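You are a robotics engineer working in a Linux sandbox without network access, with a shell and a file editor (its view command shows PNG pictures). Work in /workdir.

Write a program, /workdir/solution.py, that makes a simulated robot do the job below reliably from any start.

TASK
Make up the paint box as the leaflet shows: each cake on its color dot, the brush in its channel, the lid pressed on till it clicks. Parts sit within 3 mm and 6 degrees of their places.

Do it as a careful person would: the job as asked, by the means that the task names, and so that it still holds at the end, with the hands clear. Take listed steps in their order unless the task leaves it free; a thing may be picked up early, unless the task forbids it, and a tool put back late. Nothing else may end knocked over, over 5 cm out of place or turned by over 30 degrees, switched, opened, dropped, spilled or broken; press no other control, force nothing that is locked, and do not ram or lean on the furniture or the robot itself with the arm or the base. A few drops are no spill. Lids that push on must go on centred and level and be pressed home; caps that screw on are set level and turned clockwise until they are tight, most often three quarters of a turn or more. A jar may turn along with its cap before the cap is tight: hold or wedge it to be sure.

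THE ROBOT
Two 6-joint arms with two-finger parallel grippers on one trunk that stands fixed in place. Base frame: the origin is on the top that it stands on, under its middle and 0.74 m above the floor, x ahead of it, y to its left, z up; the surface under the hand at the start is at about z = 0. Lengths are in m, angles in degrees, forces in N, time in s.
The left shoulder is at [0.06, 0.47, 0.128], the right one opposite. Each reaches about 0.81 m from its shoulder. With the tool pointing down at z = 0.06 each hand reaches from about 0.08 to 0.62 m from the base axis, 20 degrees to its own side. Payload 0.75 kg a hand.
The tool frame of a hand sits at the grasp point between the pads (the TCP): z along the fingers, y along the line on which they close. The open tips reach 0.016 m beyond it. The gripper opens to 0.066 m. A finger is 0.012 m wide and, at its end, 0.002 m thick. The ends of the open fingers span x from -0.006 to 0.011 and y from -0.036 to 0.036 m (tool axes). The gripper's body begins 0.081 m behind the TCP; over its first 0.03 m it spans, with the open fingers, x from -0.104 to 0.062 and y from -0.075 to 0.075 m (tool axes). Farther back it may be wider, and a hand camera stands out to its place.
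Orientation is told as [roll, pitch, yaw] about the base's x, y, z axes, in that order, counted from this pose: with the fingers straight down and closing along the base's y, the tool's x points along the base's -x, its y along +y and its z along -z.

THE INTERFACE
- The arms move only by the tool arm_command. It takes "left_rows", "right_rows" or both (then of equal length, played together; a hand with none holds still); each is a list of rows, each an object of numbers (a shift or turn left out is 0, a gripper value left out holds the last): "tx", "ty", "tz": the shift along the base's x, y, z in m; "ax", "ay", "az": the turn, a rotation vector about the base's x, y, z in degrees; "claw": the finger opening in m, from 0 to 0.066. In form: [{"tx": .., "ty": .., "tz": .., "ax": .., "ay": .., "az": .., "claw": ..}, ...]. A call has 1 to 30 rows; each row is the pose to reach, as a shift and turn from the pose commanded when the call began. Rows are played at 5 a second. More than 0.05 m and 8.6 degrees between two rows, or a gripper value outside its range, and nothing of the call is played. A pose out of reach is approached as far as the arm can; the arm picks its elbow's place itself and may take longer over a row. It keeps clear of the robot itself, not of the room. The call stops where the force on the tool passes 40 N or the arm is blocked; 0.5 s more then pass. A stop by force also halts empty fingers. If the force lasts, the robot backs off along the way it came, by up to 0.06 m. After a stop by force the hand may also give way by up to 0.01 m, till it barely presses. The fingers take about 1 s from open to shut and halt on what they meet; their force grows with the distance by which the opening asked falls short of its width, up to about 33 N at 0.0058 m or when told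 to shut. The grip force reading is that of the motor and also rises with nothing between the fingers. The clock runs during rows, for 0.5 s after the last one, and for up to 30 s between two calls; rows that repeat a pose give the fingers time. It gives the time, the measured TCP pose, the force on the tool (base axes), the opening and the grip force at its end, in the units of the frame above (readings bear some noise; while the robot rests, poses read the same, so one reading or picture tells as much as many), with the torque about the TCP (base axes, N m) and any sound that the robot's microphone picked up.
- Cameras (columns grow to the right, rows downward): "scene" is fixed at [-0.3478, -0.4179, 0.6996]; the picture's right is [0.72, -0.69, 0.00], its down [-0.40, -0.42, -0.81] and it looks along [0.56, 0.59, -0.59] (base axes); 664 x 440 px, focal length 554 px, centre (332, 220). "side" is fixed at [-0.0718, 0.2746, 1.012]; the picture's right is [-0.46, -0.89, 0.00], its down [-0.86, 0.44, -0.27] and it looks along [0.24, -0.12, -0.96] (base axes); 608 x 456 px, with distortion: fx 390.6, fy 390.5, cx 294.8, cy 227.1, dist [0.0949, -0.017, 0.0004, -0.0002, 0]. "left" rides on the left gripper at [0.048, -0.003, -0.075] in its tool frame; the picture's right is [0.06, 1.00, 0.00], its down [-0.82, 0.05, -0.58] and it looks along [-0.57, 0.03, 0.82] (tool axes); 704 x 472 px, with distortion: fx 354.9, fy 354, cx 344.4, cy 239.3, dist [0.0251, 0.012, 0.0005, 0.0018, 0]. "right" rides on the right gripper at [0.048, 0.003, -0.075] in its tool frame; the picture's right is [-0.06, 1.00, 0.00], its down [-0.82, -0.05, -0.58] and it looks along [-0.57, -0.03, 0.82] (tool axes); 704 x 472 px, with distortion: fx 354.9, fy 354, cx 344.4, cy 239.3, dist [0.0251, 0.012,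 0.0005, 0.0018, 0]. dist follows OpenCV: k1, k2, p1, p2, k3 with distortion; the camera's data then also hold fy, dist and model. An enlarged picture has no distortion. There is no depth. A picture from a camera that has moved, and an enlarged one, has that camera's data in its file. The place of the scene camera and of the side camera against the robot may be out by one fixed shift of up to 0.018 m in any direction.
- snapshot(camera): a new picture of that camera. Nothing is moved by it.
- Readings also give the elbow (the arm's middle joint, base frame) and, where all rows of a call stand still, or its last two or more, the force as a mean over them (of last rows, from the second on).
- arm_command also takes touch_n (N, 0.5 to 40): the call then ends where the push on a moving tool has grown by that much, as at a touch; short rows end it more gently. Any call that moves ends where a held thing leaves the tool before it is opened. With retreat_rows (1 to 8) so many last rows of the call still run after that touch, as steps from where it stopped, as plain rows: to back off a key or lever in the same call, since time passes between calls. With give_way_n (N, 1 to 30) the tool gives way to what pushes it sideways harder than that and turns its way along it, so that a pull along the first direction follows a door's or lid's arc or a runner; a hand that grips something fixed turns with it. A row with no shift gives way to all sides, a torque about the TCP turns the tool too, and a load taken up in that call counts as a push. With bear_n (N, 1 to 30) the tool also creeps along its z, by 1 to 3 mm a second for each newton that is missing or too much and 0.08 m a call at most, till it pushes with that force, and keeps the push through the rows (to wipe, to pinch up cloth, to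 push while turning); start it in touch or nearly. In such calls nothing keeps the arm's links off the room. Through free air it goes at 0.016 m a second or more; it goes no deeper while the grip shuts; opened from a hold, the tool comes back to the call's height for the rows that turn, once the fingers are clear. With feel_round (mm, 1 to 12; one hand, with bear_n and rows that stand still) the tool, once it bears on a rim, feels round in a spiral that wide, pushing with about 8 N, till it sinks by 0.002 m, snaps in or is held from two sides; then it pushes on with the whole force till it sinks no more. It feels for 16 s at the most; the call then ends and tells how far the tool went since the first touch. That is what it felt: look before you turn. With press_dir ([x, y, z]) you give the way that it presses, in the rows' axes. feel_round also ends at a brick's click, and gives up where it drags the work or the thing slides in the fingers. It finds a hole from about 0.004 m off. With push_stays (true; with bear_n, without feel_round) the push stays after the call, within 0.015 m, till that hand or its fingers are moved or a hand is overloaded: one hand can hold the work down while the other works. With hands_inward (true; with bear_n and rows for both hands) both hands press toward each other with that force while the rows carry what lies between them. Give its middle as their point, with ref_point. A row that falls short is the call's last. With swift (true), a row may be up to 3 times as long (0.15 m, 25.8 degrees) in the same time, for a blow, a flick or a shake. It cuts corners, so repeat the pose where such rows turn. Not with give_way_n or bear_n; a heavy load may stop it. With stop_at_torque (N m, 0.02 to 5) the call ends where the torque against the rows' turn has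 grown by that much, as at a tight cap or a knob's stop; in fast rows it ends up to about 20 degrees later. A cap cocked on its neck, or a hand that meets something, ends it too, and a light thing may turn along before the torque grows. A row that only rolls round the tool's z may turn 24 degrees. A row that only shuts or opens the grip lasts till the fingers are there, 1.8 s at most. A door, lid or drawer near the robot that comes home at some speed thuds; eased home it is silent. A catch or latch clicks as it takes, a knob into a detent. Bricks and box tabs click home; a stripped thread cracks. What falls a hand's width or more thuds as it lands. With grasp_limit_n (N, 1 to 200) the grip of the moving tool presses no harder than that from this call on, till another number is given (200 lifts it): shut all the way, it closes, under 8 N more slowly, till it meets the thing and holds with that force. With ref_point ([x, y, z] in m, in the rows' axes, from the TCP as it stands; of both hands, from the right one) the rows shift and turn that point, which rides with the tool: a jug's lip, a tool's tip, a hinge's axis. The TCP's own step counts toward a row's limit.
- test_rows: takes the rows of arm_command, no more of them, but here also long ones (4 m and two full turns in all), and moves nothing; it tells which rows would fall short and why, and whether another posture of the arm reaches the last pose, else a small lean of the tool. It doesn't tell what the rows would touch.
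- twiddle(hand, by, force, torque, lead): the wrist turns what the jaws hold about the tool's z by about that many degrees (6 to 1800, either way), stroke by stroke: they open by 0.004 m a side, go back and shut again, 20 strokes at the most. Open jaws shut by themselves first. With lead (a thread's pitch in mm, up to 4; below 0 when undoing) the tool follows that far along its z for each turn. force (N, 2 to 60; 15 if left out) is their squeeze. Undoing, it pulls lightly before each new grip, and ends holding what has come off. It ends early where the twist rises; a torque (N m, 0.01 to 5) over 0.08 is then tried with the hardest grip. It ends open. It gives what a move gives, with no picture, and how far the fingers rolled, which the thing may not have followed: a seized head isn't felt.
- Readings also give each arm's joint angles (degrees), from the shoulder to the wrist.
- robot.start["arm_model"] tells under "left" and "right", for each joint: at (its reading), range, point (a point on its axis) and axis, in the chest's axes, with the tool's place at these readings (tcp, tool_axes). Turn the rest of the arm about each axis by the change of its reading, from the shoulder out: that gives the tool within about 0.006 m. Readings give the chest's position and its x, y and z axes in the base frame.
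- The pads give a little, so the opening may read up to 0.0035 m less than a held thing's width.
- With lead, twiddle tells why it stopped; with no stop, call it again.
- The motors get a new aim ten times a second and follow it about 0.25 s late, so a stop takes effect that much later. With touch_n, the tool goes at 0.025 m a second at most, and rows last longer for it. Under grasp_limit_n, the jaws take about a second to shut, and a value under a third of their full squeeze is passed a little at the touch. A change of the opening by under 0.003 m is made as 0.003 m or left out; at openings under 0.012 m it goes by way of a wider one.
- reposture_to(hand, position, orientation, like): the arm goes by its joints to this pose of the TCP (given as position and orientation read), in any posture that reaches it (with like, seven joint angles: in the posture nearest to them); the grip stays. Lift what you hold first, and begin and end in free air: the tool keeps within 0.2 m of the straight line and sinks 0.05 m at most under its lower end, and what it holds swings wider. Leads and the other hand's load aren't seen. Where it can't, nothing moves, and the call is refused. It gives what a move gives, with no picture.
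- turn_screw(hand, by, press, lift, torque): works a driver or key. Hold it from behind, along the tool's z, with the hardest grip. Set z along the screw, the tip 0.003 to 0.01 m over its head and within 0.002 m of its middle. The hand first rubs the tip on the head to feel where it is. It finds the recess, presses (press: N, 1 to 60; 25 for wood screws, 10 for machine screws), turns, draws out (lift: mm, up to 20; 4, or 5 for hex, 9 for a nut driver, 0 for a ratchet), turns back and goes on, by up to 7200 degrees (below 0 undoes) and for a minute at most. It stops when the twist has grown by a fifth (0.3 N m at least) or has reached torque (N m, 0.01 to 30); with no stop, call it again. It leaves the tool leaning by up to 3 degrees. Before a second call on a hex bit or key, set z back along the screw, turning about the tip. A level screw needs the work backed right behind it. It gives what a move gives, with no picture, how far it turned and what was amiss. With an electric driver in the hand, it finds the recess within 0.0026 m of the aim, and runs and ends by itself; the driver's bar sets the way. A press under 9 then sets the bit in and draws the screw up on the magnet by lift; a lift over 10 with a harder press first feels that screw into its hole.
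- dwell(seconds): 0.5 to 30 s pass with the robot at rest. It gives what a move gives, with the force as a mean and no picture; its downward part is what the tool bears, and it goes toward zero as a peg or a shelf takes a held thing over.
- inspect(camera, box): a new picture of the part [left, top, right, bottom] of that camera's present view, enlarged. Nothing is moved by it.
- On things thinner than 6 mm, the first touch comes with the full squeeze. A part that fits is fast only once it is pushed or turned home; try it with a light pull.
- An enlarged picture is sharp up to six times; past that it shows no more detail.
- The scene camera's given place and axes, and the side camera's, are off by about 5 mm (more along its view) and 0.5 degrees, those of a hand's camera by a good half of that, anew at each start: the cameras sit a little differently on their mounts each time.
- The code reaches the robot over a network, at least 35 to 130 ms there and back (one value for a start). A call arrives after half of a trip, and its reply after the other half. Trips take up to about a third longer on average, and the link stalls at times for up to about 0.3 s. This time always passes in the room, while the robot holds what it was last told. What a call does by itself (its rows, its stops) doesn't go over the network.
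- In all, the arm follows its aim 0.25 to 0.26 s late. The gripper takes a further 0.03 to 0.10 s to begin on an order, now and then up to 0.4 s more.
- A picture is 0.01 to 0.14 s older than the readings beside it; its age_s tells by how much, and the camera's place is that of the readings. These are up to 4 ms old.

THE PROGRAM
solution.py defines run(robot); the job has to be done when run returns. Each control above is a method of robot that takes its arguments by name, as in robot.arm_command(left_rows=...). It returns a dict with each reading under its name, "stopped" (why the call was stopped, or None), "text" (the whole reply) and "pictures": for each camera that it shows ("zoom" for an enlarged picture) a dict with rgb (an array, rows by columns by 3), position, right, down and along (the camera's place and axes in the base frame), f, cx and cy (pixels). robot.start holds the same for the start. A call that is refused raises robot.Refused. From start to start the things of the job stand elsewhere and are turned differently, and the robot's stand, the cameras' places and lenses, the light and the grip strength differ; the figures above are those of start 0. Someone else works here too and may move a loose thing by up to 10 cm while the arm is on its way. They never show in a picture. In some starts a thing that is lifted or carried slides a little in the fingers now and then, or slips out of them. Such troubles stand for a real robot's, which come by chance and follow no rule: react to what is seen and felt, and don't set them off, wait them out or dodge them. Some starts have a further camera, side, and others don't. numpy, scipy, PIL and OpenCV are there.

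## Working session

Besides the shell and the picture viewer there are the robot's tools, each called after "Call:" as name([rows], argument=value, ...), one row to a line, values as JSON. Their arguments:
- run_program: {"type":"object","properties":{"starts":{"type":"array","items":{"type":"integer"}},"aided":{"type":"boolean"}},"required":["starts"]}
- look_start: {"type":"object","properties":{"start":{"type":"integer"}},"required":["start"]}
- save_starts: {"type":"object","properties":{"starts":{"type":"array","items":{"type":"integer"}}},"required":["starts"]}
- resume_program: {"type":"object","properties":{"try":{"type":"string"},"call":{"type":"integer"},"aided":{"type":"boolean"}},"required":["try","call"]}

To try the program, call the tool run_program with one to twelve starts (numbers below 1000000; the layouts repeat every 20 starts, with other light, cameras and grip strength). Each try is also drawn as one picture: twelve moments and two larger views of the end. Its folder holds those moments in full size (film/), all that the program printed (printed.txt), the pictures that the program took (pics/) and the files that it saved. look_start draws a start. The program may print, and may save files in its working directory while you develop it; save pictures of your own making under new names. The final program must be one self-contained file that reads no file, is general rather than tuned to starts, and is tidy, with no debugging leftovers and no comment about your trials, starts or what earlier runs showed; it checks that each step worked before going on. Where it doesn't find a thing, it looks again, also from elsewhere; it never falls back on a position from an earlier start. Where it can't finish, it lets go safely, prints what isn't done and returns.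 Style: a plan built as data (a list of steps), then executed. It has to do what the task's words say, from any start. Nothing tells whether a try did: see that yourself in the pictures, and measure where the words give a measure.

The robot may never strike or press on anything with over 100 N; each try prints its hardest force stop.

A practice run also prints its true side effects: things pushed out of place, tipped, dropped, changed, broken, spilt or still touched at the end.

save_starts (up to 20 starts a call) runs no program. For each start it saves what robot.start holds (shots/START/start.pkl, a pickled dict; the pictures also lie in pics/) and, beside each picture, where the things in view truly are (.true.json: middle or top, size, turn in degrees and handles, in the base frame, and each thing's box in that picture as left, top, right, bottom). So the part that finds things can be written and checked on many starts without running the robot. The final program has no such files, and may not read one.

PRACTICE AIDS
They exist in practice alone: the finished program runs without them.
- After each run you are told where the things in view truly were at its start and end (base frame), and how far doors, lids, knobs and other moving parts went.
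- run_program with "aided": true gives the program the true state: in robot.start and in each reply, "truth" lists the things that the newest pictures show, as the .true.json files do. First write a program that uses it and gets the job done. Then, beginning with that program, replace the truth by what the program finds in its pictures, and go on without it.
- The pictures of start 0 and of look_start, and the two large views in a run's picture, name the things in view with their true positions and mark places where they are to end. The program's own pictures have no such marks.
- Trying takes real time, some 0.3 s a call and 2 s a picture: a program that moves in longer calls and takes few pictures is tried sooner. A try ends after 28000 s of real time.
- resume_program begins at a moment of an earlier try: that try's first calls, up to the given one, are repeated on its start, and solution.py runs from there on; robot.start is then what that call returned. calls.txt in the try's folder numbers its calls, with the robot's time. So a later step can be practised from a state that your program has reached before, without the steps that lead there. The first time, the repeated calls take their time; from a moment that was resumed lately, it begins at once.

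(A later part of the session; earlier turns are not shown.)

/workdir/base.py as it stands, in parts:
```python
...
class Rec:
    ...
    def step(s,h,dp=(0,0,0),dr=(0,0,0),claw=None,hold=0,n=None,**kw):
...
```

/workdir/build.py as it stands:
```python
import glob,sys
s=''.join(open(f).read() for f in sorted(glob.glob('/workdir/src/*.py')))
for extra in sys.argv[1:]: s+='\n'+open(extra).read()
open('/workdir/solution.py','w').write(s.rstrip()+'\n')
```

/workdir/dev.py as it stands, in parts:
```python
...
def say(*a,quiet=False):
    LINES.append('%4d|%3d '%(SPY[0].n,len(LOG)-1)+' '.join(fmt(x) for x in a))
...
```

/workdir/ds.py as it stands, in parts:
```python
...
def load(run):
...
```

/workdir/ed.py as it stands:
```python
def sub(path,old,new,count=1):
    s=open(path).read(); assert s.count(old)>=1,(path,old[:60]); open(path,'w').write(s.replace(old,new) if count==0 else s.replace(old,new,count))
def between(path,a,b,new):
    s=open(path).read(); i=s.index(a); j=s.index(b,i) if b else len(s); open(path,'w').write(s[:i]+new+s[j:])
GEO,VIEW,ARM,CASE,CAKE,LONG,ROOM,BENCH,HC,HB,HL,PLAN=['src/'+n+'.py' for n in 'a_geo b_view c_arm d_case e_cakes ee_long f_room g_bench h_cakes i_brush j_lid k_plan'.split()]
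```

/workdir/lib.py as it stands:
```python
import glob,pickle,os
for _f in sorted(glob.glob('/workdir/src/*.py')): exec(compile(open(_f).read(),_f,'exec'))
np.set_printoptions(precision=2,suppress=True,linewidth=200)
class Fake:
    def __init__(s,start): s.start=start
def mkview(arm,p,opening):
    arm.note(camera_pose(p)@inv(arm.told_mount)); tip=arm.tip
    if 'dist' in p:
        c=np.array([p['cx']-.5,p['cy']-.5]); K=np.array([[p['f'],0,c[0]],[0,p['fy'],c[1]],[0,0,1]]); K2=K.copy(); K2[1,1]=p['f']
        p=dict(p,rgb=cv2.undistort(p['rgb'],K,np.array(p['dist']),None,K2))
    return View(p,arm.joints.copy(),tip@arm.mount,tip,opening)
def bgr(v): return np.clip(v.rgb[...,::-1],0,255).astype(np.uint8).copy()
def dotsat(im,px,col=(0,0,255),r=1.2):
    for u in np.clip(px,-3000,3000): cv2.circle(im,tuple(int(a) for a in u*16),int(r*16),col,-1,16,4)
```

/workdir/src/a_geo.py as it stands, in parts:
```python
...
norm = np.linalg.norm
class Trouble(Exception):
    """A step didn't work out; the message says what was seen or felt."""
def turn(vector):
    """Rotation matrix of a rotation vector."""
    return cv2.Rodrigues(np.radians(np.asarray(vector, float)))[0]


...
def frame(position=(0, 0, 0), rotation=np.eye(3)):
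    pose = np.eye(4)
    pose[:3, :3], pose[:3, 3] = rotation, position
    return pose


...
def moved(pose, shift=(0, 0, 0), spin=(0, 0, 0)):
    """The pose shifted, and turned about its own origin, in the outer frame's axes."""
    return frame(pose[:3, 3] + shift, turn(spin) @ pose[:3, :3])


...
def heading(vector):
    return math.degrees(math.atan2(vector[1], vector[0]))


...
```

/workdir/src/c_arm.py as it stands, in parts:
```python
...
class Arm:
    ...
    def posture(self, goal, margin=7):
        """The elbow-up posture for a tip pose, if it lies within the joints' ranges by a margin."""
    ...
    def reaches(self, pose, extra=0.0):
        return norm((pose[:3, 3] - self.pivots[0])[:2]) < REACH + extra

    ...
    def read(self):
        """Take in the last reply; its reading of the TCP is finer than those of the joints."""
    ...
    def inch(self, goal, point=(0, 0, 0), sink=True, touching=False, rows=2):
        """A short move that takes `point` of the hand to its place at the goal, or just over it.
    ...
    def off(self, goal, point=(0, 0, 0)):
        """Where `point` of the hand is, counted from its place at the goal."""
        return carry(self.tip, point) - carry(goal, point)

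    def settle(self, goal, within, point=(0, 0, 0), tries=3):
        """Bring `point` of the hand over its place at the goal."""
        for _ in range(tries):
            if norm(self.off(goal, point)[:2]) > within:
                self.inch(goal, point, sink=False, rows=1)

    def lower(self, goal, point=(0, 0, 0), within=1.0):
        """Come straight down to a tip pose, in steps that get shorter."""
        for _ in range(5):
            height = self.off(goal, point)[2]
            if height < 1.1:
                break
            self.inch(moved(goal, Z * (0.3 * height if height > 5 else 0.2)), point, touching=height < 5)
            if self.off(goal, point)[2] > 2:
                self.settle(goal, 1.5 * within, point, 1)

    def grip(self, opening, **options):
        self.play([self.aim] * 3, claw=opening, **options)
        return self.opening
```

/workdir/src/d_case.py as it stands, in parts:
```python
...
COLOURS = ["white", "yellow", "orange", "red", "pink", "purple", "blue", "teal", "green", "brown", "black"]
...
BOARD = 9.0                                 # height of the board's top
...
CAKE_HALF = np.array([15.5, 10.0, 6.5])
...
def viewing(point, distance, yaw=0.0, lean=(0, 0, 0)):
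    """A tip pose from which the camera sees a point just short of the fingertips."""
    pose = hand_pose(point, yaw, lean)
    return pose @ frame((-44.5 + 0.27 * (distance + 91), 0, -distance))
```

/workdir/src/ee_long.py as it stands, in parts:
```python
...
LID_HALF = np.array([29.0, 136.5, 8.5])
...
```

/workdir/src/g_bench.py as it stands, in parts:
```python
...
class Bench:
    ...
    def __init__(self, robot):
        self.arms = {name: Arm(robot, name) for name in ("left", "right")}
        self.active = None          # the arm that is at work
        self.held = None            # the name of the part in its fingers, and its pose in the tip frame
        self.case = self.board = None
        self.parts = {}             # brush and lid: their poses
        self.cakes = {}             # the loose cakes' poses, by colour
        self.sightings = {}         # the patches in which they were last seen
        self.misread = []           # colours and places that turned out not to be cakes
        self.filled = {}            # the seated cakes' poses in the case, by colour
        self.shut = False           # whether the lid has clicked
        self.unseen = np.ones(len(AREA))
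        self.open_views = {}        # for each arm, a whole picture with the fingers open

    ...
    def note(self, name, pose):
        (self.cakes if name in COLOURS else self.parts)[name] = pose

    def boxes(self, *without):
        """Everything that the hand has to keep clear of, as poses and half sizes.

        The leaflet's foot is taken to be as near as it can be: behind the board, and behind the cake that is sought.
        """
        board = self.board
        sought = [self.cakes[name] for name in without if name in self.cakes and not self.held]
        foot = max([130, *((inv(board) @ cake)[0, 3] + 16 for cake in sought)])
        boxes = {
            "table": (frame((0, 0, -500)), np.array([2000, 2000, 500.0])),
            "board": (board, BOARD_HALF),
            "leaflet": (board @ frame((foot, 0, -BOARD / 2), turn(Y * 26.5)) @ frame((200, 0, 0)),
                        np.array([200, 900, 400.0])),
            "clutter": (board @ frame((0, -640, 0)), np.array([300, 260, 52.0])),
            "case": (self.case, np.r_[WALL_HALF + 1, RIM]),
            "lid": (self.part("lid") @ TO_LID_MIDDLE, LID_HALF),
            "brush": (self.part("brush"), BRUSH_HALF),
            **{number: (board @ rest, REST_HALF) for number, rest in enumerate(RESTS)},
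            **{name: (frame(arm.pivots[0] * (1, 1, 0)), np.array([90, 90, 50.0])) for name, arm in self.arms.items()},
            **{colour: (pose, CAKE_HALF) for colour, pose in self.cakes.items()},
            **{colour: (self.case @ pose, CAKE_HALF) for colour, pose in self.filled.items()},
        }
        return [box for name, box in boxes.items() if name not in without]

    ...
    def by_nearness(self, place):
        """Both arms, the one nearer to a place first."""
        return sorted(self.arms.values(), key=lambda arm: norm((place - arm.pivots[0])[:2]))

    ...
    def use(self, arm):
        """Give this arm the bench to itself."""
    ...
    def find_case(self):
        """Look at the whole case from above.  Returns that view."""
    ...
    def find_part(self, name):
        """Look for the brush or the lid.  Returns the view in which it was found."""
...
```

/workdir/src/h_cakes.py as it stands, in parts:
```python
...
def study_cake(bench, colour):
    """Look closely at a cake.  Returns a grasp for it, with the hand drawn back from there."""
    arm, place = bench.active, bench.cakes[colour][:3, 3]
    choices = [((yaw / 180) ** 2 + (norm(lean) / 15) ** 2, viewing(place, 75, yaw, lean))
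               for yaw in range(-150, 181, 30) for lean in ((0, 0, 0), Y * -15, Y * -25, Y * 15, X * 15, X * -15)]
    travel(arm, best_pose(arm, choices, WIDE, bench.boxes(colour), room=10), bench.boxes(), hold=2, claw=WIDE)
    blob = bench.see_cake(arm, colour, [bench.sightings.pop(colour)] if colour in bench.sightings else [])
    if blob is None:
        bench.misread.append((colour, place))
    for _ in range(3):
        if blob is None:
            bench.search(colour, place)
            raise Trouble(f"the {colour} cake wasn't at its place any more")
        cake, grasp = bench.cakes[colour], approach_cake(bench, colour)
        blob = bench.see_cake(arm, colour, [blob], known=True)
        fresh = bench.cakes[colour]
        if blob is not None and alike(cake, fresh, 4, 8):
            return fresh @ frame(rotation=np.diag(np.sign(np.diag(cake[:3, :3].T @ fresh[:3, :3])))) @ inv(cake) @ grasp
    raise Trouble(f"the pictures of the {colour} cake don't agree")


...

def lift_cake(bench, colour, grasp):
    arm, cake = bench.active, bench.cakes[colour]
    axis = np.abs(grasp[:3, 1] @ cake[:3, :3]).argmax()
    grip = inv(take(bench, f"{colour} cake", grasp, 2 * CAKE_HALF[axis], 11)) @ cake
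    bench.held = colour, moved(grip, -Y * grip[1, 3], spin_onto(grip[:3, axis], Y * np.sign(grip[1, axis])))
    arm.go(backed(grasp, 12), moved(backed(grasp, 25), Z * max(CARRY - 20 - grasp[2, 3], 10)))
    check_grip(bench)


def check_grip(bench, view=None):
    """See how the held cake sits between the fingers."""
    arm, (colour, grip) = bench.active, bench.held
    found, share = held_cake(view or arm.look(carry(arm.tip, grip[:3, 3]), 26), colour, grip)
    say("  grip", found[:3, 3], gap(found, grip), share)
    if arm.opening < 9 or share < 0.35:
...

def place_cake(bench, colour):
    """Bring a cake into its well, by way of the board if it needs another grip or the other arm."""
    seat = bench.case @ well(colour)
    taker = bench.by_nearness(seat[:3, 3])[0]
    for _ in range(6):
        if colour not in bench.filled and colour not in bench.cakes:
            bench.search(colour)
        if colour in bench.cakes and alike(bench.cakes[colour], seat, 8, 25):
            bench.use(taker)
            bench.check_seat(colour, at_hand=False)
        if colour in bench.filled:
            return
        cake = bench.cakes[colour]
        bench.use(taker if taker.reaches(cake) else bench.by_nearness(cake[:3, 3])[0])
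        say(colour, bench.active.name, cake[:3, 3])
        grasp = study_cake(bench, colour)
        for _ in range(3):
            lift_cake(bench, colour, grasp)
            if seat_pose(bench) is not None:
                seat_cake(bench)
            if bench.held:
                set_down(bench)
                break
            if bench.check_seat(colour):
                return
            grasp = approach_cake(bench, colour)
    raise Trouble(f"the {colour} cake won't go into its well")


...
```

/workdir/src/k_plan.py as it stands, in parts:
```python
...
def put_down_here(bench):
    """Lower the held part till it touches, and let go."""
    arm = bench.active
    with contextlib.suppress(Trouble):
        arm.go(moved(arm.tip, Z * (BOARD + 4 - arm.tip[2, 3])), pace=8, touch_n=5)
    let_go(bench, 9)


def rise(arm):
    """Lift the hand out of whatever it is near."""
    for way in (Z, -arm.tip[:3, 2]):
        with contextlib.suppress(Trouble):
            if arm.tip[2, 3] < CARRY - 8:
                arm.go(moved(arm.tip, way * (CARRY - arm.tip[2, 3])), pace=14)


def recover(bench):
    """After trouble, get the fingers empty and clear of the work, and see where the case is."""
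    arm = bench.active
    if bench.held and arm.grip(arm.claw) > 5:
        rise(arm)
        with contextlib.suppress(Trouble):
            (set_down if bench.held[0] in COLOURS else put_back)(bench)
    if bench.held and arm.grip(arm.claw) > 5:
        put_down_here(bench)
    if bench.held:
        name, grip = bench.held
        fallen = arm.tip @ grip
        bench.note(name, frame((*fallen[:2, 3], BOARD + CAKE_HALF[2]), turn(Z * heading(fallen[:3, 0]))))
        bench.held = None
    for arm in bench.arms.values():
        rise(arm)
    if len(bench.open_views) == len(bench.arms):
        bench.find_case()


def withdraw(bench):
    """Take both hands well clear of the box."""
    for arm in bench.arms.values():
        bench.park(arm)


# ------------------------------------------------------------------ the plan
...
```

```bash
cd /workdir && cat src/ee_long.py src/b_view.py | head -280; cat x7.py
```

```text
# ------------------------------------------------------------------ the brush and the lid

# The brush's frame lies in its middle, with y toward the end of the handle.
HANDLE = np.array([[-53.0, 4.5], [48.0, 4.5], [88.0, 2.4], [91.0, 1.0]])        # y and radius
BRUSH_HALF = np.array([4.5, 91.0, 4.5])
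FROM_RED = (-0.82, 0.41, 0.41)
# The lid's frame lies in the middle of its top, with the label toward -x and -y.
LID_HALF = np.array([29.0, 136.5, 8.5])
LID_LINES = np.array([26.9, 134.5])
LABEL, LABEL_HALF = np.array([-18.3, -70.0, 0.0]), np.array([6.35, 55.0])
FROM_PURPLE = (-0.3, 0.9, -0.4)


def brush_edges(view, pose):
    sight = unit(carry(inv(pose), view.eye[:3, 3]) * (1, 0, 1))
    across = np.cross(Y, sight)
    rows = [Edges.line(Y * (first + 2) + out * thick, Y * last + out * thin, out, FROM_RED, int((last - first) / 3))
            for (first, thick), (last, thin) in zip(HANDLE[:2], HANDLE[1:3]) for out in (across, -across)]
    for y, radius, out in ((HANDLE[0, 0], 3.6, -Y), (HANDLE[-1, 0], 0.0, Y)):
        middle = Y * y + sight * radius
        rows.append(Edges.line(middle - across * 1.2, middle + across * 1.2, out, FROM_RED, 8))
    edges = Edges(rows, ratios=True)
    return edges.only(view.shows(carry(pose, edges.points), 4))


def lid_edges(view, pose):
    rows = []
    for middle, half, sign, counts in ((np.zeros(3), LID_LINES + 1, 1, (12, 45)),
                                       (np.zeros(3), LID_LINES - 1, -1, (12, 45)),
                                       (LABEL, LABEL_HALF, 1, (8, 16))):
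        for (axis, way, across), side in itertools.product(((0, X, Y), (1, Y, X)), (-1, 1)):
            centre, span = middle + across * side * half[1 - axis], way * (half[axis] - 2)
            rows.append(Edges.line(centre - span, centre + span, across * side * sign, FROM_PURPLE, counts[axis]))
    edges = Edges(rows, ratios=True)
    return edges.only(view.shows(carry(pose, edges.points), 4))


def spot_brush(view):
    """The brush's pose in a view that shows the whole of it, and the share of its edges that agree."""
    fits = [(None, 0.0)]
    for height in (22.0, 13.0, 30.0):
        marks = [(tinted(view.hsv, "red") & (view.hsv[..., 2] > 0.15), along(Y * -72, Y * 72, 72))]
        middle, votes = locate(view, height, marks, range(-88, 92, 4))
        for yaw in (0, 180) if votes > 0.75 else ():
            guess = middle @ frame(rotation=turn(Z * yaw)) @ frame(Y * -HANDLE[[0, -1], 0].mean())
            pose, share = track([view], brush_edges, guess, [4, 4, 4, 0.5, 0.01, 3], (6, 4, 2, 1, 0.6), 6)
            fits.append((pose, share * view.shows(carry(pose, HANDLE[[0, -1], :1] * Y)).all()))
    return best_fit(fits)


def spot_lid(view):
    """The lid's pose in a view that shows the whole of it, and the share of its edges that agree."""
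    def end_edges(view, pose):
        edges = lid_edges(view, pose)
        return edges.only(np.abs(edges.points[:, 1]) > LID_LINES[1] - 1.5)

    red, green, blue = np.moveaxis(toned(view.rgb), 2, 0)
    corners = np.c_[SIGNS[[0, 2, 6, 4], :2] * LID_LINES, np.zeros(4)]
    lines = [along(a, b, int(norm(b - a) / 6) + 8) for a, b in zip(corners, np.roll(corners, 1, 0))]
    label = [along(LABEL + (x, -55, 0), LABEL + (x, 55, 0), 18) for x in (-1, 5)]
    marks = [((np.minimum(red, blue) - green > 6) & (view.fingers == 0), np.vstack(lines + label))]
    best = (None, 0.0)
    for height in (26.0, 34.0, 42.0, 18.0):             # on the board, leaning on the cakes, on them, on the table
        level, votes = locate(view, height, marks)
        for roll, pitch in ((0, 0), (14, 0), (-14, 0), (0, 4), (0, -4)) if votes > 0.3 else ():
            pose, share = track([view], lid_edges, level @ nudge((0, 0, 0, pitch, roll, 0)), [4, 4, 4, 2, 3, 3],
                                (8, 6, 4, 2, 1, 0.6), 4)
            hits = view.seek(end_edges(view, pose), pose, 3, 4)
            ends = (np.abs(hits.misfit(pose)) < 1.2).sum() / max(hits.sought, 32)
            best = best_fit([best, (pose, min(share, ends + 0.1))])
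            if best[1] > 0.88:
                return best
    return best


EDGES = {"brush": brush_edges, "lid": lid_edges}


# ------------------------------------------------------------------ pictures

DARKER = (-0.58, -0.58, -0.58)      # how the colour changes going outward over an edge
BRIGHTER = (0.58, 0.58, 0.58)
TO_WOOD = (1.2, 0.0, -1.2)
ANY = (0.0, 0.0, 0.0)

# Outline of a finger as the camera sees it: x, distance outward from the pad, z (tip frame).
FINGER = np.array([[5, 0, 0], [5, 1.5, 0], [-5, 0, 0], [-29.7, 6.6, -75], [19.7, 35.4, -75], [0, 60, -80]])


def camera_pose(picture):
    axes = np.c_[picture["right"], picture["down"], picture["along"]]
    return frame(np.array(picture["position"]) * 1000, turn(turn_vector(axes)))


def toned(colours):
    return 100 * np.log(colours + 20)


def to_hsv(colours):
    """Hue, saturation and value.  Glare takes the red out of pink's hue; that is put right."""
    hsv = cv2.cvtColor(colours.reshape(1, -1, 3) / 255, cv2.COLOR_RGB2HSV).reshape(colours.shape)
    hsv[..., 0][(np.abs(hsv[..., 0] - 302) < 14) & (hsv[..., 2] > 0.92)] = 316
    return hsv


class Edges:
    """Points on a part's edges, with the edge's way, its outward side and its contrast."""

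    def __init__(self, rows=(), ratios=False):
        self.rows = np.vstack([np.zeros((0, 12)), *rows])
        self.ratios = ratios                            # colours count by their ratios, as under shade
        self.points, self.ways, self.outward, self.contrast = np.split(self.rows, 4, axis=1)

    @staticmethod
    def line(start, end, outward, contrast, count):
        rest = np.r_[unit(np.subtract(end, start)), outward, contrast]
        return np.c_[along(start, end, count), np.tile(rest, (count, 1))]

    def only(self, keep):
        return Edges([self.rows[keep]], self.ratios)


class Hits:
    """Where the edges of a part were found in a view."""

    def __init__(self, view, points, pixels, normals, sought):
        self.view, self.points, self.pixels, self.normals = view, points, pixels, normals
        self.sought = sought

    def misfit(self, pose, eye=None):
        """Distances in pixels from the edges of the part at this pose."""
        return ((self.view.project(carry(pose, self.points), eye) - self.pixels) * self.normals).sum(1)


class View:
    """An undistorted picture of a hand camera, with the hand's place and opening."""

    def __init__(self, picture, joints, eye, tip, opening, balance):
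        self.rgb = cv2.GaussianBlur(np.minimum(picture["rgb"] * balance, 255).astype(np.float32), (0, 0), 0.8)
        self.size = np.array(self.rgb.shape[1::-1])
        self.f = picture["f"]
        self.centre = np.array([picture["cx"], picture["cy"]]) - 0.5
        self.joints, self.eye, self.tip, self.opening = joints, eye, tip, opening
        self.hsv = to_hsv(self.rgb)
        self.fingers = self.finger_mask()
        slopes = np.gradient(toned(self.rgb), axis=(0, 1))
        self.sharpness = np.sqrt(sum((slope ** 2).sum(2) for slope in slopes))

    def project(self, points, eye=None):
        eye = self.eye if eye is None else eye
        local = (np.asarray(points) - eye[:3, 3]) @ eye[:3, :3]
        return local[..., :2] / np.maximum(local[..., 2:], 1.0) * self.f + self.centre

    def on_plane(self, pixels, height):
        """The points at this height that the pixels show."""
        flat = (np.atleast_2d(pixels) - self.centre) / self.f
        rays = np.c_[flat, np.ones(len(flat))] @ self.eye[:3, :3].T
        return self.eye[:3, 3] + rays * (height - self.eye[2, 3]) / np.minimum(rays[:, 2:], -0.05)

    def scale(self, point):
        """Pixels to the mm at a point."""
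        return self.f / max((point - self.eye[:3, 3]) @ self.eye[:3, 2], 20.0)

    def shape(self, points):
        """Mask of the convex hull of some points."""
        mask = np.zeros(self.size[::-1], np.uint8)
        corners = np.clip(self.project(points), -2e4, 2e4) * 8
        cv2.fillConvexPoly(mask, cv2.convexHull(corners.round().astype(np.int32)), 1, cv2.LINE_8, 3)
        return mask

    def finger_mask(self):
        mask = np.zeros(self.size[::-1], np.uint8)
        for side in (-1, 1):
            outline = (FINGER + Y * self.opening / 2) * (1, side, 1)
            mask |= self.shape(carry(self.tip, outline))
        return mask

    def shows(self, points, margin=3):
        """Which points lie in the picture and clear of the fingers by so many pixels."""
        pixels = self.project(points)
        covered = cv2.dilate(self.fingers, np.ones((2 * int(margin) + 1,) * 2, np.uint8))
        u, v = np.clip(pixels.round().astype(int), 0, self.size - 1).T
        return ((pixels > margin) & (pixels < self.size - 1 - margin)).all(1) & (covered[v, u] == 0)

    def sample(self, pixels):
        pixels = np.asarray(pixels, np.float32)
        grid = pixels if pixels.ndim == 3 else pixels[None]
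        colours = cv2.remap(self.rgb, grid[..., 0], grid[..., 1], cv2.INTER_LINEAR,
                            borderMode=cv2.BORDER_REPLICATE)
        return colours.reshape(*pixels.shape[:-1], 3)

    def seek(self, edges, pose, reach, least=5.0):
        """Look across each edge point, up to `reach` pixels, for the step in colour."""
        if not len(edges.points):
            return Hits(self, np.zeros((0, 3)), np.zeros((0, 2)), np.zeros((0, 2)), 0)
        pixels = self.project(carry(pose, edges.points))
        ways = self.project(carry(pose, edges.points + 0.1 * edges.ways)) - pixels
        out = self.project(carry(pose, edges.points + 0.1 * edges.outward)) - pixels
        normals = unit(np.c_[ways[:, 1], -ways[:, 0]])
        normals *= np.where((normals * out).sum(1) < 0, -1, 1)[:, None]
        steps = np.arange(-math.ceil(reach) - 2, math.ceil(reach) + 2.1, 0.5)
        lines = pixels[:, None] + normals[:, None] * steps[:, None]
        profile = sum(self.sample(lines + unit(ways)[:, None] * k) for k in (-1.5, 0, 1.5)) / 3
        plain, steps = profile[:, 3:] - profile[:, :-3], steps[:-3] + 0.75
        change = toned(profile[:, 3:]) - toned(profile[:, :-3]) if edges.ratios else plain
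        strength = np.where(edges.contrast.any(1)[:, None],
                            (change * edges.contrast[:, None]).sum(2), norm(change, axis=2))
        before, here, after = strength[:, :-2], strength[:, 1:-1], strength[:, 2:]
        peaks = here * ((here >= before) & (here > after)) * np.exp(-0.5 * (steps[1:-1] / reach) ** 2)
        rows, best = np.arange(len(pixels)), peaks.argmax(1) + 1
        found = (peaks.max(1) > 0) & (strength[rows, best] > least)
        if edges.ratios:                                # ratios draw an edge toward its dark side
            strength = (plain * unit(plain[rows, best])[:, None]).sum(2)
            for _ in range(4):
                uphill = np.argmax([strength[rows, best + k] for k in (-1, 0, 1)], 0) - 1
                best = np.clip(best + uphill, 1, len(steps) - 2)
        before, here, after = (strength[rows, best + k] for k in (-1, 0, 1))
        bend = np.minimum(before - 2 * here + after, -1e-6)
        offset = steps[best] + np.clip(0.25 * (before - after) / bend, -0.5, 0.5)
        found &= np.abs(offset) <= reach
        pixels = pixels + normals * offset[:, None]
        return Hits(self, edges.points[found], pixels[found], normals[found], len(found))


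def track(views, edges_in, pose, spread, reaches, least=5.0):
    """Fit a part's pose to its edges.  `spread` is how far it may be off, in its own axes.

    Returns the pose and the share of the edge points that agree with it.
    """
    x = np.zeros(6)
    for reach in reaches:
        now = pose @ nudge(x)
        scales = [view.scale(now[:3, 3]) for view in views]
        hits = [view.seek(edges_in(view, now), now, max(reach * scale, 2.0), least)
                for view, scale in zip(views, scales)]

        def misfit(six):
            return np.concatenate([found.misfit(pose @ nudge(six)) for found in hits]) / 1.5

        x = solve(misfit, x, spread, scale=max(0.5, 0.2 * reach * max(scales)), rounds=3)
    pose = pose @ nudge(x)
    close = sum((np.abs(found.misfit(pose)) < max(1.2, 0.3 * scale)).sum()
                for found, scale in zip(hits, scales))
    return pose, close / max(sum(found.sought for found in hits), 12)


def best_fit(fits):
    """Of some (pose, score), the one with the highest score."""
    return max(fits, key=lambda fit: fit[1])


def locate(view, height, marks, yaws=range(0, 360, 4)):
    """The level pose that best puts a part's marks, each a mask and its points, where a view has them."""
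    xs, ys = np.meshgrid(np.arange(20, 520, 2.0), np.arange(-480, 480, 2.0), indexing="ij")
    grid = np.dstack([xs, ys, np.full_like(xs, height)])
    pixels = view.project(grid).astype(np.float32)
    maps = [cv2.remap(cv2.dilate(mask.astype(np.float32), np.ones((3, 3))), pixels[..., 0], pixels[..., 1],
                      cv2.INTER_LINEAR) for mask, _ in marks]
    maps = [cv2.GaussianBlur(cv2.dilate(plan, np.ones((3, 3))), (0, 0), 1.2) for plan in maps]
    best = (None, -1.0)
    for yaw in yaws:
        votes = 0
        for plan, (_, points) in zip(maps, marks):
            kernel = np.zeros((145, 145), np.float32)
            np.add.at(kernel, tuple(((points @ turn(Z * yaw).T)[:, :2] / 2 + 72).round().astype(int).T), 1)
            votes = votes + cv2.filter2D(plan, -1, kernel, borderType=cv2.BORDER_CONSTANT)
        if votes.max() > best[1]:
            best = frame(grid[np.unravel_index(votes.argmax(), votes.shape)], turn(Z * yaw)), votes.max()
    return best[0], best[1] / sum(len(points) for _, points in marks)


_run=run; _init=Bench.__init__; BEN=[None]
def init(self,robot): _init(self,robot); BEN[0]=self; watch(self)
Bench.__init__=init
_attempt=attempt
def attempt(bench,step,troubles):
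    if step.action in (check_cakes,place_brush,close_lid): save(bench)
    say('STEP',step.what)
    return _attempt(bench,step,troubles)
def run(robot):
    robot=Spy(robot)
    try: _run(robot)
    except Exception: say(traceback.format_exc()); print(traceback.format_exc()[-600:])
    finally: dump(robot,BEN[0])
```

View /workdir/runs/039_start202/film.png

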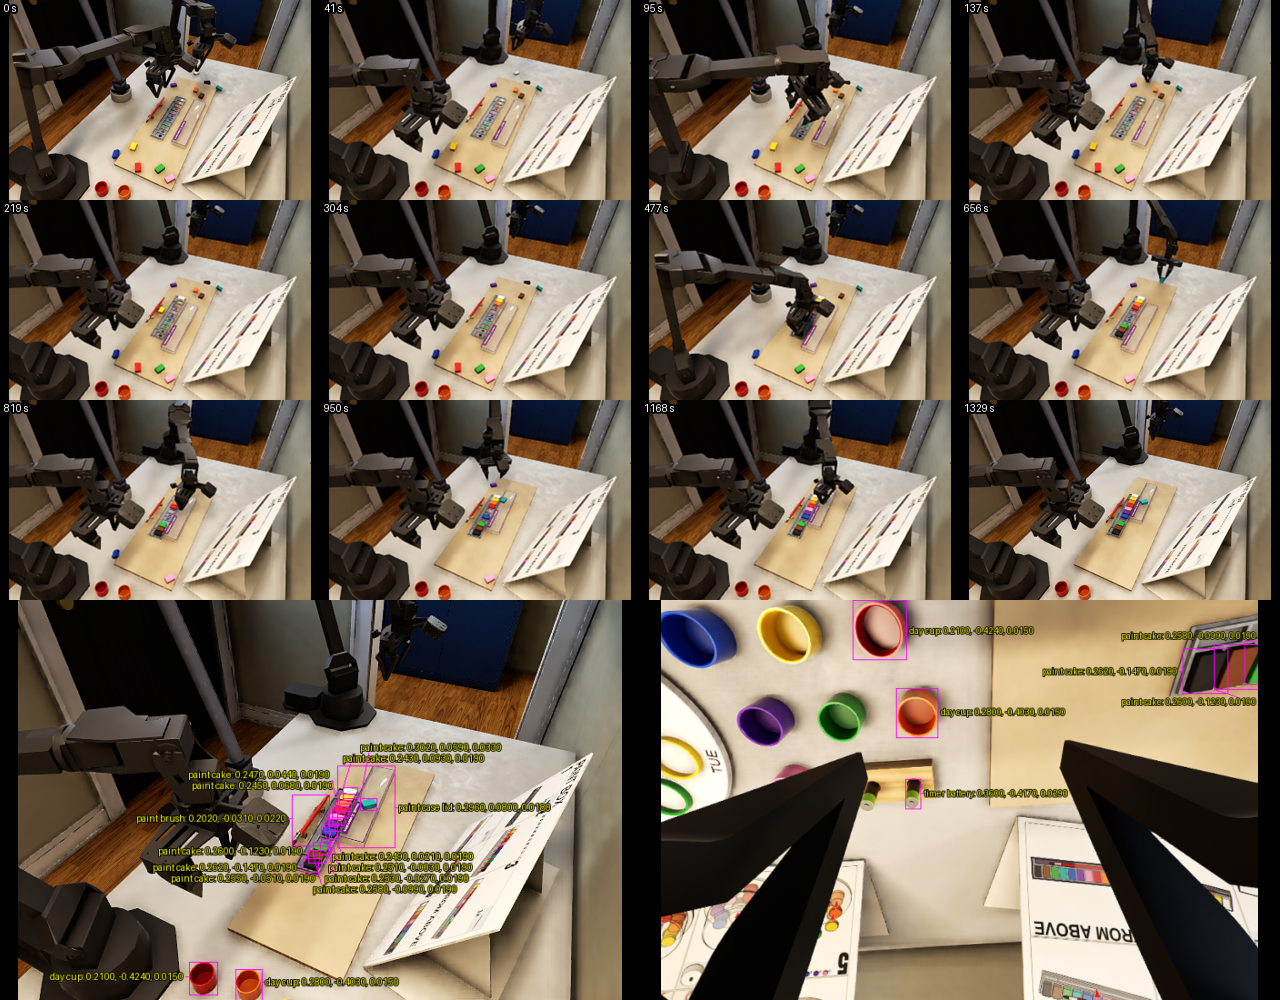

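```bash
cd /workdir && ls runs/039_start202/pics | grep -c png; ls runs/039_start202/pics | head -8; grep -c . runs/039_start202/calls.txt; ls runs/039_start202/pics | grep png | tr '\n' ' ' | cut -c1-1500
```

```text
190
000_left.json
000_left.png
000_right.json
000_right.png
000_scene.json
000_scene.png
000_side.json
000_side.png
1085
000_left.png 000_right.png 000_scene.png 000_side.png 004_zoom.png 006_zoom.png 009_zoom.png 011_zoom.png 014_zoom.png 016_zoom.png 019_zoom.png 021_zoom.png 026_zoom.png 030_zoom.png 035_zoom.png 039_zoom.png 044_zoom.png 047_zoom.png 049_zoom.png 052_zoom.png 054_zoom.png 057_zoom.png 059_zoom.png 061_zoom.png 066_zoom.png 071_zoom.png 076_zoom.png 082_zoom.png 087_zoom.png 091_zoom.png 098_zoom.png 1003_zoom.png 1010_zoom.png 1015_zoom.png 102_zoom.png 1032_zoom.png 1036_zoom.png 1040_zoom.png 1044_zoom.png 1050_zoom.png 1054_zoom.png 1060_zoom.png 1066_zoom.png 1083_zoom.png 1087_zoom.png 1091_zoom.png 1095_zoom.png 1101_zoom.png 1105_zoom.png 110_zoom.png 1111_zoom.png 1116_zoom.png 1134_zoom.png 1138_zoom.png 1142_zoom.png 116_zoom.png 130_zoom.png 134_zoom.png 141_zoom.png 145_zoom.png 160_zoom.png 165_zoom.png 171_zoom.png 175_zoom.png 182_zoom.png 188_zoom.png 201_zoom.png 205_zoom.png 215_zoom.png 219_zoom.png 232_zoom.png 236_zoom.png 240_zoom.png 244_zoom.png 251_zoom.png 255_zoom.png 265_zoom.png 269_zoom.png 276_zoom.png 280_zoom.png 286_zoom.png 291_zoom.png 301_zoom.png 306_zoom.png 312_zoom.png 318_zoom.png 325_zoom.png 330_zoom.png 342_zoom.png 346_zoom.png 352_zoom.png 357_zoom.png 362_zoom.png 371_zoom.png 375_zoom.png 383_zoom.png 388_zoom.png 397_zoom.png 402_zoom.png 408_zoom.png 412_zoom.png 419_zoom.png 424_zoom.png 430_zoom.png 434_zoom.png 441_zoom.png 446_zoom.png 463_zoom.png 481_zoom.png 485_zoom.png 489_zoom.png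 495_zoom.png 500_zoom.png 509_zoo
```

```bash
cd /workdir && rm -rf old/src_039 && cp -r src old/src_039 && cat > /tmp/e1.py <<'EOF'
exec(open('ed.py').read())
between(ARM,'    def lower(self','    def grip(self','''    def lower(self, goal, point=(0, 0, 0), within=1.0):
        """Come straight down to a tip pose, in steps that get shorter.

        A step that falls well short is followed by a small one, to feel whether something is in the way.
        """
        short = 0.0
        for _ in range(6):
            height, wary = self.off(goal, point)[2], short > 4
            if height < 1.1:
                break
            wanted = height - 3.5 if wary else 0.3 * height if height > 5 else 0.2
            self.inch(moved(goal, Z * wanted), point, touching=wary or height < 5)
            short = self.off(goal, point)[2] - wanted
            say("    lower", height, wanted, short, self.reply[self.name + "_wrist_force"])
            if wary and short > 2.7:
                raise Trouble(f"the {self.name} hand met something on its way down")
            if wanted + short > 2 and short <= 4:
                self.settle(goal, 1.5 * within, point, 1)

''')
sub(BENCH,'''        self.filled = {}            # the seated''','''        self.misses = collections.Counter()     # by colour and arm: the tries since a cake was last lifted
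        self.doubts = []            # places where a cake met something as it was set down
        self.filled = {}            # the seated''')
sub(BENCH,'''            **{colour: (pose, CAKE_HALF) for colour, pose in self.cakes.items()},
''','''            **{tuple(place): (frame(place, board[:3, :3]), LID_HALF + Z * 4) for place in self.doubts},
            **{colour: (pose, CAKE_HALF) for colour, pose in self.cakes.items()},
''')
sub(HC,'''    choices = [((yaw / 180) ** 2 + (norm(lean) / 15) ** 2, viewing(place, 75, yaw, lean))
               for yaw in range(-150, 181, 30) for lean in ((0, 0, 0), Y * -15, Y * -25, Y * 15, X * 15, X * -15)]
''','''    leans = list(itertools.product((0, 15, -15, 28, -28), (0, 15, -15, 25, -25, 38), [0]))
    choices = [((yaw / 180) ** 2 + (norm(lean) / 15) ** 2, viewing(place, 75, yaw, lean))
               for yaw in range(-150, 181, 30) for lean in leans]
''')
sub(HC,'''    check_grip(bench)
    arm.lower(moved(tip, Z * -0.5))
    say("  down", arm.off(tip))
''','''    check_grip(bench)
    try:
        arm.lower(moved(tip, Z * -0.5))
    except Trouble:
        bench.doubts.append((tip @ grip)[:3, 3])
        raise
    say("  down", arm.off(tip))
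''')
sub(HC,'''        cake = bench.cakes[colour]
        bench.use(taker if taker.reaches(cake) else bench.by_nearness(cake[:3, 3])[0])
        say(colour, bench.active.name, cake[:3, 3])
''','''        bench.misses[colour, bench.use(arm_for(bench, colour, taker))] += 1
        say(colour, bench.active.name, bench.cakes[colour][:3, 3])
''')
sub(HC,'''            lift_cake(bench, colour, grasp)
            if seat_pose''','''            lift_cake(bench, colour, grasp)
            bench.misses.clear()
            if seat_pose''')
sub(HC,'''def place_cake(bench, colour):''','''def arm_for(bench, colour, taker):
    """Of the arms that reach a cake, the one that has missed it least; the taker if they are even."""
    cake = bench.cakes[colour]
    nearer, farther = bench.by_nearness(cake[:3, 3])
    able = [nearer, farther] if farther.reaches(cake) else [nearer]
    return min(able, key=lambda arm: (bench.misses[colour, arm], arm is not taker))


def place_cake(bench, colour):''')
between(PLAN,'def recover(bench):','def withdraw','''def recover(bench):
    """After trouble, get the fingers empty and clear of the work, and see where the large parts are."""
    arm = bench.active
    for _ in range(3):
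        if bench.held and arm.grip(arm.claw) > 5:
            rise(arm)
            with contextlib.suppress(Trouble):
                (set_down if bench.held[0] in COLOURS else put_back)(bench)
    if bench.held and arm.grip(arm.claw) > 5:
        put_down_here(bench)
    if bench.held:
        name, grip = bench.held
        fallen = arm.tip @ grip
        bench.note(name, frame((*fallen[:2, 3], BOARD + CAKE_HALF[2]), turn(Z * heading(fallen[:3, 0]))))
        bench.held = None
    for arm in bench.arms.values():
        rise(arm)
    if len(bench.open_views) == len(bench.arms):
        bench.doubts.clear()
        bench.find_case()
        for name in ("lid", "brush") if len(bench.filled) < len(COLOURS) else ():
            with contextlib.suppress(Trouble):
                bench.find_part(name)


''')
EOF
python3 /tmp/e1.py && grep -n "def viewing" -A12 src/*.py && cat > t16.py <<'EOF'
exec(open('ds.py').read())
d,arms=load('runs/035_start134')
for a in arms.values(): a.permits=lambda *x,**k:True
arm=arms['left']
leans = list(itertools.product((0, 15, -15, 28, -28), (0, 15, -15, 25, -25, 38), [0]))
print('rows x, cols y', list(range(-120,121,40)))
for x in (80,100,130,160,180):
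    row=[]
    for y in range(-80,121,40):
        place=np.array([x,y,6.5]); 
        V=sorted([((yaw / 180) ** 2 + (norm(lean) / 15) ** 2,yaw,lean) for yaw in range(-150, 181, 30) for lean in leans])
        hit=next(((yaw,lean[:2]) for c,yaw,lean in V if arm.posture(viewing(place,75,yaw,lean)) is not None),None)
        row.append('%d %s%s'%(y,'R' if arm.reaches(frame(place)) else '-',hit))
    print(x,' | '.join(row),flush=True)
EOF
python3 build.py dev.py x7.py && time python3 t16.py
```

```text
src/d_case.py:202:def viewing(point, distance, yaw=0.0, lean=(0, 0, 0)):
src/d_case.py-203-    """A tip pose from which the camera sees a point just short of the fingertips."""
src/d_case.py-204-    pose = hand_pose(point, yaw, lean)
src/d_case.py-205-    return pose @ frame((-44.5 + 0.27 * (distance + 91), 0, -distance))
src/d_case.py-206-
src/d_case.py-207-
rows x, cols y [-120, -80, -40, 0, 40, 80, 120]
80 -80 R(0, (-28, 25)) | -40 R(0, (-15, 25)) | 0 R(0, (-15, 25)) | 40 R(0, (0, 25)) | 80 R(0, (0, 25)) | 120 R(0, (-15, 15))
100 -80 R(0, (-15, 25)) | -40 R(0, (0, 25)) | 0 R(0, (0, 25)) | 40 R(0, (-15, 15)) | 80 R(0, (-15, 15)) | 120 R(0, (0, 15))
130 -80 R(0, (-15, 25)) | -40 R(0, (-15, 15)) | 0 R(0, (0, 15)) | 40 R(0, (0, 15)) | 80 R(0, (0, 15)) | 120 R(0, (0, 15))
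160 -80 R(0, (-15, 15)) | -40 R(0, (0, 15)) | 0 R(0, (0, 15)) | 40 R(0, (0, 15)) | 80 R(0, (-15, 0)) | 120 R(0, (-15, 0))
180 -80 R(0, (-15, 15)) | -40 R(0, (0, 15)) | 0 R(0, (0, 15)) | 40 R(0, (-15, 0)) | 80 R(0, (0, 0)) | 120 R(0, (0, 0))
real	0m6.250s
user	0m6.272s
sys	0m0.040s
```

Call:
run_program(starts=[202,204], aided=true)

```text
start 202: the program ran to its end; ended at 1131 s after 919 calls; force stops 0; side effects: none; picture: runs/040_start202/film.png
truly, at the start (base frame, m): paint cake middle [0.269, 0.348, 0.007], turned 148.0 degrees; paint cake middle [0.216, -0.242, 0.016], turned 11.0 degrees; paint cake middle [0.316, 0.187, 0.016], turned -174.0 degrees; paint cake middle [0.274, -0.31, 0.016], turned -149.0 degrees; paint cake middle [0.388, -0.3, 0.016], turned 145.0 degrees; paint cake middle [0.201, 0.178, 0.016], turned -48.0 degrees; paint cake middle [0.172, -0.295, 0.01], turned 21.0 degrees; paint cake middle [0.417, 0.258, 0.012], turned -92.0 degrees; paint cake middle [0.343, -0.282, 0.016], turned 155.0 degrees; paint cake middle [0.355, 0.155, 0.016], turned 175.0 degrees; paint cake middle [0.348, 0.286, 0.007], turned 120.0 degrees; paint brush middle [0.202, -0.03, 0.022], turned -90.0 degrees; paint case lid middle [0.363, -0.03, 0.018], turned -90.0 degrees; paint case middle [0.272, -0.03, 0.013], turned -90.0 degrees; paint kit board middle [0.297, -0.03, 0.011], turned -90.0 degrees; paint box leaflet middle [0.567, -0.111, 0.133], turned -103.0 degrees
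truly, at the end (base frame, m): paint cake middle [0.275, 0.085, 0.019], turned 91.0 degrees; paint cake middle [0.275, 0.061, 0.019], turned -89.0 degrees; paint cake middle [0.275, 0.037, 0.019], turned 91.0 degrees; paint cake middle [0.276, 0.013, 0.019], turned -89.0 degrees; paint cake middle [0.276, -0.011, 0.019], turned 90.0 degrees; paint cake middle [0.276, -0.035, 0.019], turned 91.0 degrees; paint cake middle [0.276, -0.059, 0.019], turned 91.0 degrees; paint cake middle [0.277, -0.083, 0.019], turned 91.0 degrees; paint cake middle [0.277, -0.107, 0.019], turned -89.0 degrees; paint cake middle [0.277, -0.131, 0.019], turned -89.0 degrees; paint cake middle [0.277, -0.155, 0.019], turned -89.0 degrees; paint brush middle [0.253, -0.035, 0.017], turned -89.0 degrees; paint case lid middle [0.269, -0.035, 0.021], turned -89.0 degrees; day cup middle [0.21, -0.424, 0.015], turned -90.0 degrees; day cup middle [0.28, -0.403, 0.015], turned -90.0 degrees; timer battery middle [0.36, -0.417, 0.029], turned -90.0 degrees
Trying to put the teal cake on its dot: the left hand was stopped: stopped in row 5 (left hand): the held thing left the tool; the commanded pose is now the measured one
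Done: the cakes and the brush are in, and the lid has clicked shut.

start 204: the program ran to its end; ended at 838 s after 718 calls; force stops 0; side effects: none; picture: runs/040_start204/film.png
truly, at the start (base frame, m): paint cake middle [0.247, 0.368, 0.016], turned -146.0 degrees; paint cake middle [0.392, -0.173, 0.016], turned 1.0 degrees; paint cake middle [0.306, 0.387, 0.007], turned 67.0 degrees; paint cake middle [0.239, -0.245, 0.007], turned 84.0 degrees; paint cake middle [0.182, -0.081, 0.013], turned 90.0 degrees; paint cake middle [0.298, 0.237, 0.016], turned 180.0 degrees; paint cake middle [0.176, -0.209, 0.012], turned -149.0 degrees; paint cake middle [0.353, 0.269, 0.016], turned -120.0 degrees; paint cake middle [0.294, -0.162, 0.016], turned -44.0 degrees; paint cake middle [0.193, 0.217, 0.016], turned 46.0 degrees; paint cake middle [0.288, 0.283, 0.016], turned -71.0 degrees; paint brush middle [0.202, 0.07, 0.022], turned -90.0 degrees; paint case lid middle [0.363, 0.07, 0.018], turned -90.0 degrees; paint kit board middle [0.297, 0.07, 0.011], turned -90.0 degrees; paint case middle [0.272, 0.07, 0.013], turned -90.0 degrees; paint box leaflet middle [0.524, 0.135, 0.133], turned -90.0 degrees
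truly, at the end (base frame, m): paint cake middle [0.276, 0.201, 0.019], turned 91.0 degrees; paint cake middle [0.276, 0.176, 0.019], turned 91.0 degrees; paint cake middle [0.276, 0.153, 0.019], turned -89.0 degrees; paint cake middle [0.277, 0.128, 0.019], turned -89.0 degrees; paint cake middle [0.277, 0.104, 0.019], turned -89.0 degrees; paint cake middle [0.278, 0.081, 0.019], turned 91.0 degrees; paint cake middle [0.278, 0.057, 0.019], turned 91.0 degrees; paint cake middle [0.278, 0.032, 0.019], turned 90.0 degrees; paint cake middle [0.278, 0.008, 0.019], turned 90.0 degrees; paint cake middle [0.279, -0.015, 0.019], turned -90.0 degrees; paint cake middle [0.279, -0.04, 0.019], turned 90.0 degrees; paint brush middle [0.254, 0.081, 0.017], turned -89.0 degrees; paint case lid middle [0.27, 0.08, 0.021], turned -89.0 degrees; day cup middle [0.21, -0.397, 0.015], turned -90.0 degrees; day cup middle [0.28, -0.375, 0.015], turned -90.0 degrees; day cup middle [0.21, -0.324, 0.015], turned -90.0 degrees
Done: the cakes and the brush are in, and the lid has clicked shut.
```

```bash
cd /workdir && for s in 202 204; do echo == $s; grep -n -E "TROUBLE|find lid|find brush|set down|  down|STEP" runs/040_start$s/log.txt | cut -c1-170 | head -60; grep "lower " runs/040_start$s/log.txt | awk '{ if ($(NF-3)>3) print }' | head; done
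```

```text
== 202
1:   0| -1 STEP calibrate the left arm
3:  17|  7 STEP look over the left half
4:  34| 11 STEP calibrate the right arm
6:  52| 19 STEP look over the right half
7:  69| 23 STEP find the brush
8:  73| 24   find brush [203.36 -28.78 21.40 0.02 0.00 -0.22] 1.00
9:  73| 24 STEP find the lid
10:  77| 25   find lid [363.43 -30.03 26.04 0.00 -0.54 -0.23] 0.95
11:  77| 25 STEP put the white cake on its dot
20:  94| 28   set down [248.64 250.69 15.50] lean 5.25 tilt 0.00
25: 102| 29   down [0.98 0.12 0.24]
53: 146| 36 STEP put the yellow cake on its dot
62: 163| 39   set down [227.48 -19.22 15.50] lean 1.16 tilt 0.00
67: 171| 40   down [-0.33 0.09 0.01]
77: 192| 43   set down [264.30 170.62 15.50] lean 0.78 tilt 0.00
82: 199| 44   down [0.87 0.13 0.11]
100: 234| 50 STEP put the orange cake on its dot
109: 249| 53   set down [284.43 200.54 15.50] lean 0.78 tilt 0.00
114: 256| 54   down [-0.02 -0.54 -0.54]
135: 290| 60 STEP put the red cake on its dot
156: 324| 66 STEP put the black cake on its dot
169: 346| 69   set down [315.57 0.40 15.50] lean 3.98 tilt 0.00
177: 356| 70   down [0.39 -0.89 2.80]
187: 376| 73   set down [258.41 -269.36 15.50] lean 0.38 tilt 0.00
191: 382| 74   down [0.27 1.27 0.52]
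210: 414| 80 STEP put the brown cake on its dot
219: 431| 83   set down [227.48 -19.22 15.50] lean 0.71 tilt 0.00
224: 438| 84   down [-0.09 0.19 -0.37]
244: 473| 90 STEP put the green cake on its dot
263: 504| 96 STEP put the teal cake on its dot
272: 527| 98 TROUBLE put the teal cake on its dot the left hand was stopped: stopped in row 5 (left hand): the held thing left the tool; the commanded pose is now the mea
274: 542|100   find lid [363.78 -29.88 25.93 0.02 -0.60 -0.23] 0.96
275: 546|101   find brush [203.26 -28.76 21.38 0.01 0.00 -0.15] 0.98
285: 583|105   set down [324.64 250.36 16.74] lean 10.70 tilt 5.00
289: 591|106   down [0.06 0.14 0.53]
298: 608|109   set down [315.57 0.40 15.50] lean 1.57 tilt 0.00
305: 617|110   down [-0.11 -0.41 0.53]
315: 637|113   set down [278.32 -289.44 15.50] lean 0.19 tilt 0.00
319: 643|114   down [-0.00 0.50 0.34]
339: 678|120 STEP put the blue cake on its dot
357: 709|126 STEP put the purple cake on its dot
366: 726|129   set down [315.61 10.40 15.50] lean 1.39 tilt 0.00
373: 735|130   down [0.31 -0.21 0.53]
398: 779|136 STEP put the pink cake on its dot
419: 816|142 STEP have every cake on its dot
433: 820|143 STEP lay the brush in its channel
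436: 828|145   find brush [203.44 -28.56 21.30 0.01 0.00 -0.18] 0.99
456: 857|149 STEP have every cake on its dot
470: 861|150 STEP lay the brush in its channel
474: 865|151 STEP have every cake on its dot
488: 869|152 STEP press the lid on till it clicks
490: 877|154   find lid [363.86 -30.20 26.06 -0.06 -0.59 -0.20] 0.95
515: 915|159 STEP take the hands clear
 353| 70     lower 3.83 0.20 3.51 [-0.20 2.80 3.50]
 354| 70     lower 3.71 0.20 3.50 [-0.80 1.60 2.90]
 355| 70     lower 3.70 0.20 3.40 [-0.30 2.10 3.30]
 356| 70     lower 3.60 0.20 3.10 [2.40 -2.20 5.30]
 754|132     lower 12.68 3.80 6.11 [-1.50 -3.40 0.30]
== 204
1:   0| -1 STEP calibrate the left arm
3:  17|  7 STEP look over the left half
4:  33| 11 STEP calibrate the right arm
6:  51| 19 STEP look over the right half
7:  67| 23 STEP find the brush
8:  73| 24   find brush [204.14 68.84 20.93 0.02 0.00 0.09] 0.99
9:  73| 24 STEP find the lid
10:  77| 25   find lid [364.73 69.41 26.30 0.03 -0.96 -0.02] 0.94
11:  77| 25 STEP put the white cake on its dot
30: 108| 31 STEP put the yellow cake on its dot
40: 128| 34   set down [228.56 -11.38 15.50] lean 1.03 tilt 0.00
48: 139| 35   down [-0.01 0.84 2.37]
66: 176| 41 STEP put the orange cake on its dot
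84: 210| 47 STEP put the red cake on its dot
93: 227| 50   set down [316.56 -1.39 15.50] lean 1.18 tilt 0.00
101: 238| 51   down [-0.61 -1.01 2.77]
128: 282| 57 STEP put the black cake on its dot
137: 297| 60   set down [228.56 -11.38 15.50] lean 1.03 tilt 0.00
141: 303| 61   down [-0.50 0.20 -0.02]
160: 337| 67 STEP put the brown cake on its dot
179: 371| 73 STEP put the green cake on its dot
197: 403| 79 STEP put the teal cake on its dot
216: 438| 85 STEP put the blue cake on its dot
225: 456| 88   set down [228.56 -11.38 16.26] lean 10.74 tilt 5.00
233: 466| 89   down [0.18 0.74 3.58]
251: 501| 95 STEP put the purple cake on its dot
260: 518| 98   set down [296.62 348.61 15.50] lean 9.76 tilt 0.00
265: 525| 99   down [-0.61 -0.49 0.23]
285: 558|105 STEP put the pink cake on its dot
294: 575|108   set down [208.55 -71.37 17.93] lean 21.29 tilt 10.00
299: 582|109   down [-0.94 1.70 0.48]
325: 624|115 STEP have every cake on its dot
339: 628|116 STEP lay the brush in its channel
342: 636|118   find brush [204.32 68.72 20.66 0.01 0.00 0.13] 0.99
361: 660|122 STEP have every cake on its dot
375: 664|123 STEP lay the brush in its channel
379: 668|124 STEP have every cake on its dot
393: 672|125 STEP press the lid on till it clicks
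395: 680|127   find lid [364.80 69.19 26.31 -0.04 -0.99 -0.05] 0.95
418: 714|132 STEP take the hands clear
 138| 35     lower 3.19 0.20 3.09 [-0.80 -0.70 -0.20]
 234| 51     lower 3.25 0.20 3.03 [-1.70 -3.20 2.90]
 236| 51     lower 3.23 0.20 3.05 [0.70 1.30 5.10]
 237| 51     lower 3.25 0.20 3.17 [-0.20 -1.90 1.90]
 238| 51     lower 3.37 0.20 3.07 [1.00 1.40 4.40]
 257| 53     lower 16.06 4.82 4.34 [-3.30 5.90 -0.80]
 462| 89     lower 7.33 2.20 3.35 [0.40 0.50 0.80]
 464| 89     lower 4.47 0.20 3.96 [-2.30 -3.10 3.30]
 465| 89     lower 4.16 0.20 3.88 [1.60 0.80 9.60]
 466| 89     lower 4.08 0.20 3.88 [-1.40 -3.90 2.90]
```

```bash
cd /workdir && cat > /tmp/e2.py <<'EOF'
exec(open('ed.py').read())
sub(ARM,'''            if wary and short > 2.7:
                raise Trouble(f"the {self.name} hand met something on its way down")
''','''            if wary and short > 2.7:
                if height < 7:
                    break
                raise Trouble(f"the {self.name} hand met something on its way down")
''')
EOF
python3 /tmp/e2.py && cp x7.py x10.py && cat >> x10.py <<'EOF'
_att2=attempt
def attempt(bench,step,troubles):
    r=_att2(bench,step,troubles)
    if step.what=='find the lid': bench.parts['lid']=moved(bench.parts['lid'],(55,0,0))
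    return r
EOF
python3 build.py dev.py x10.py
```

```text
(no output)
```

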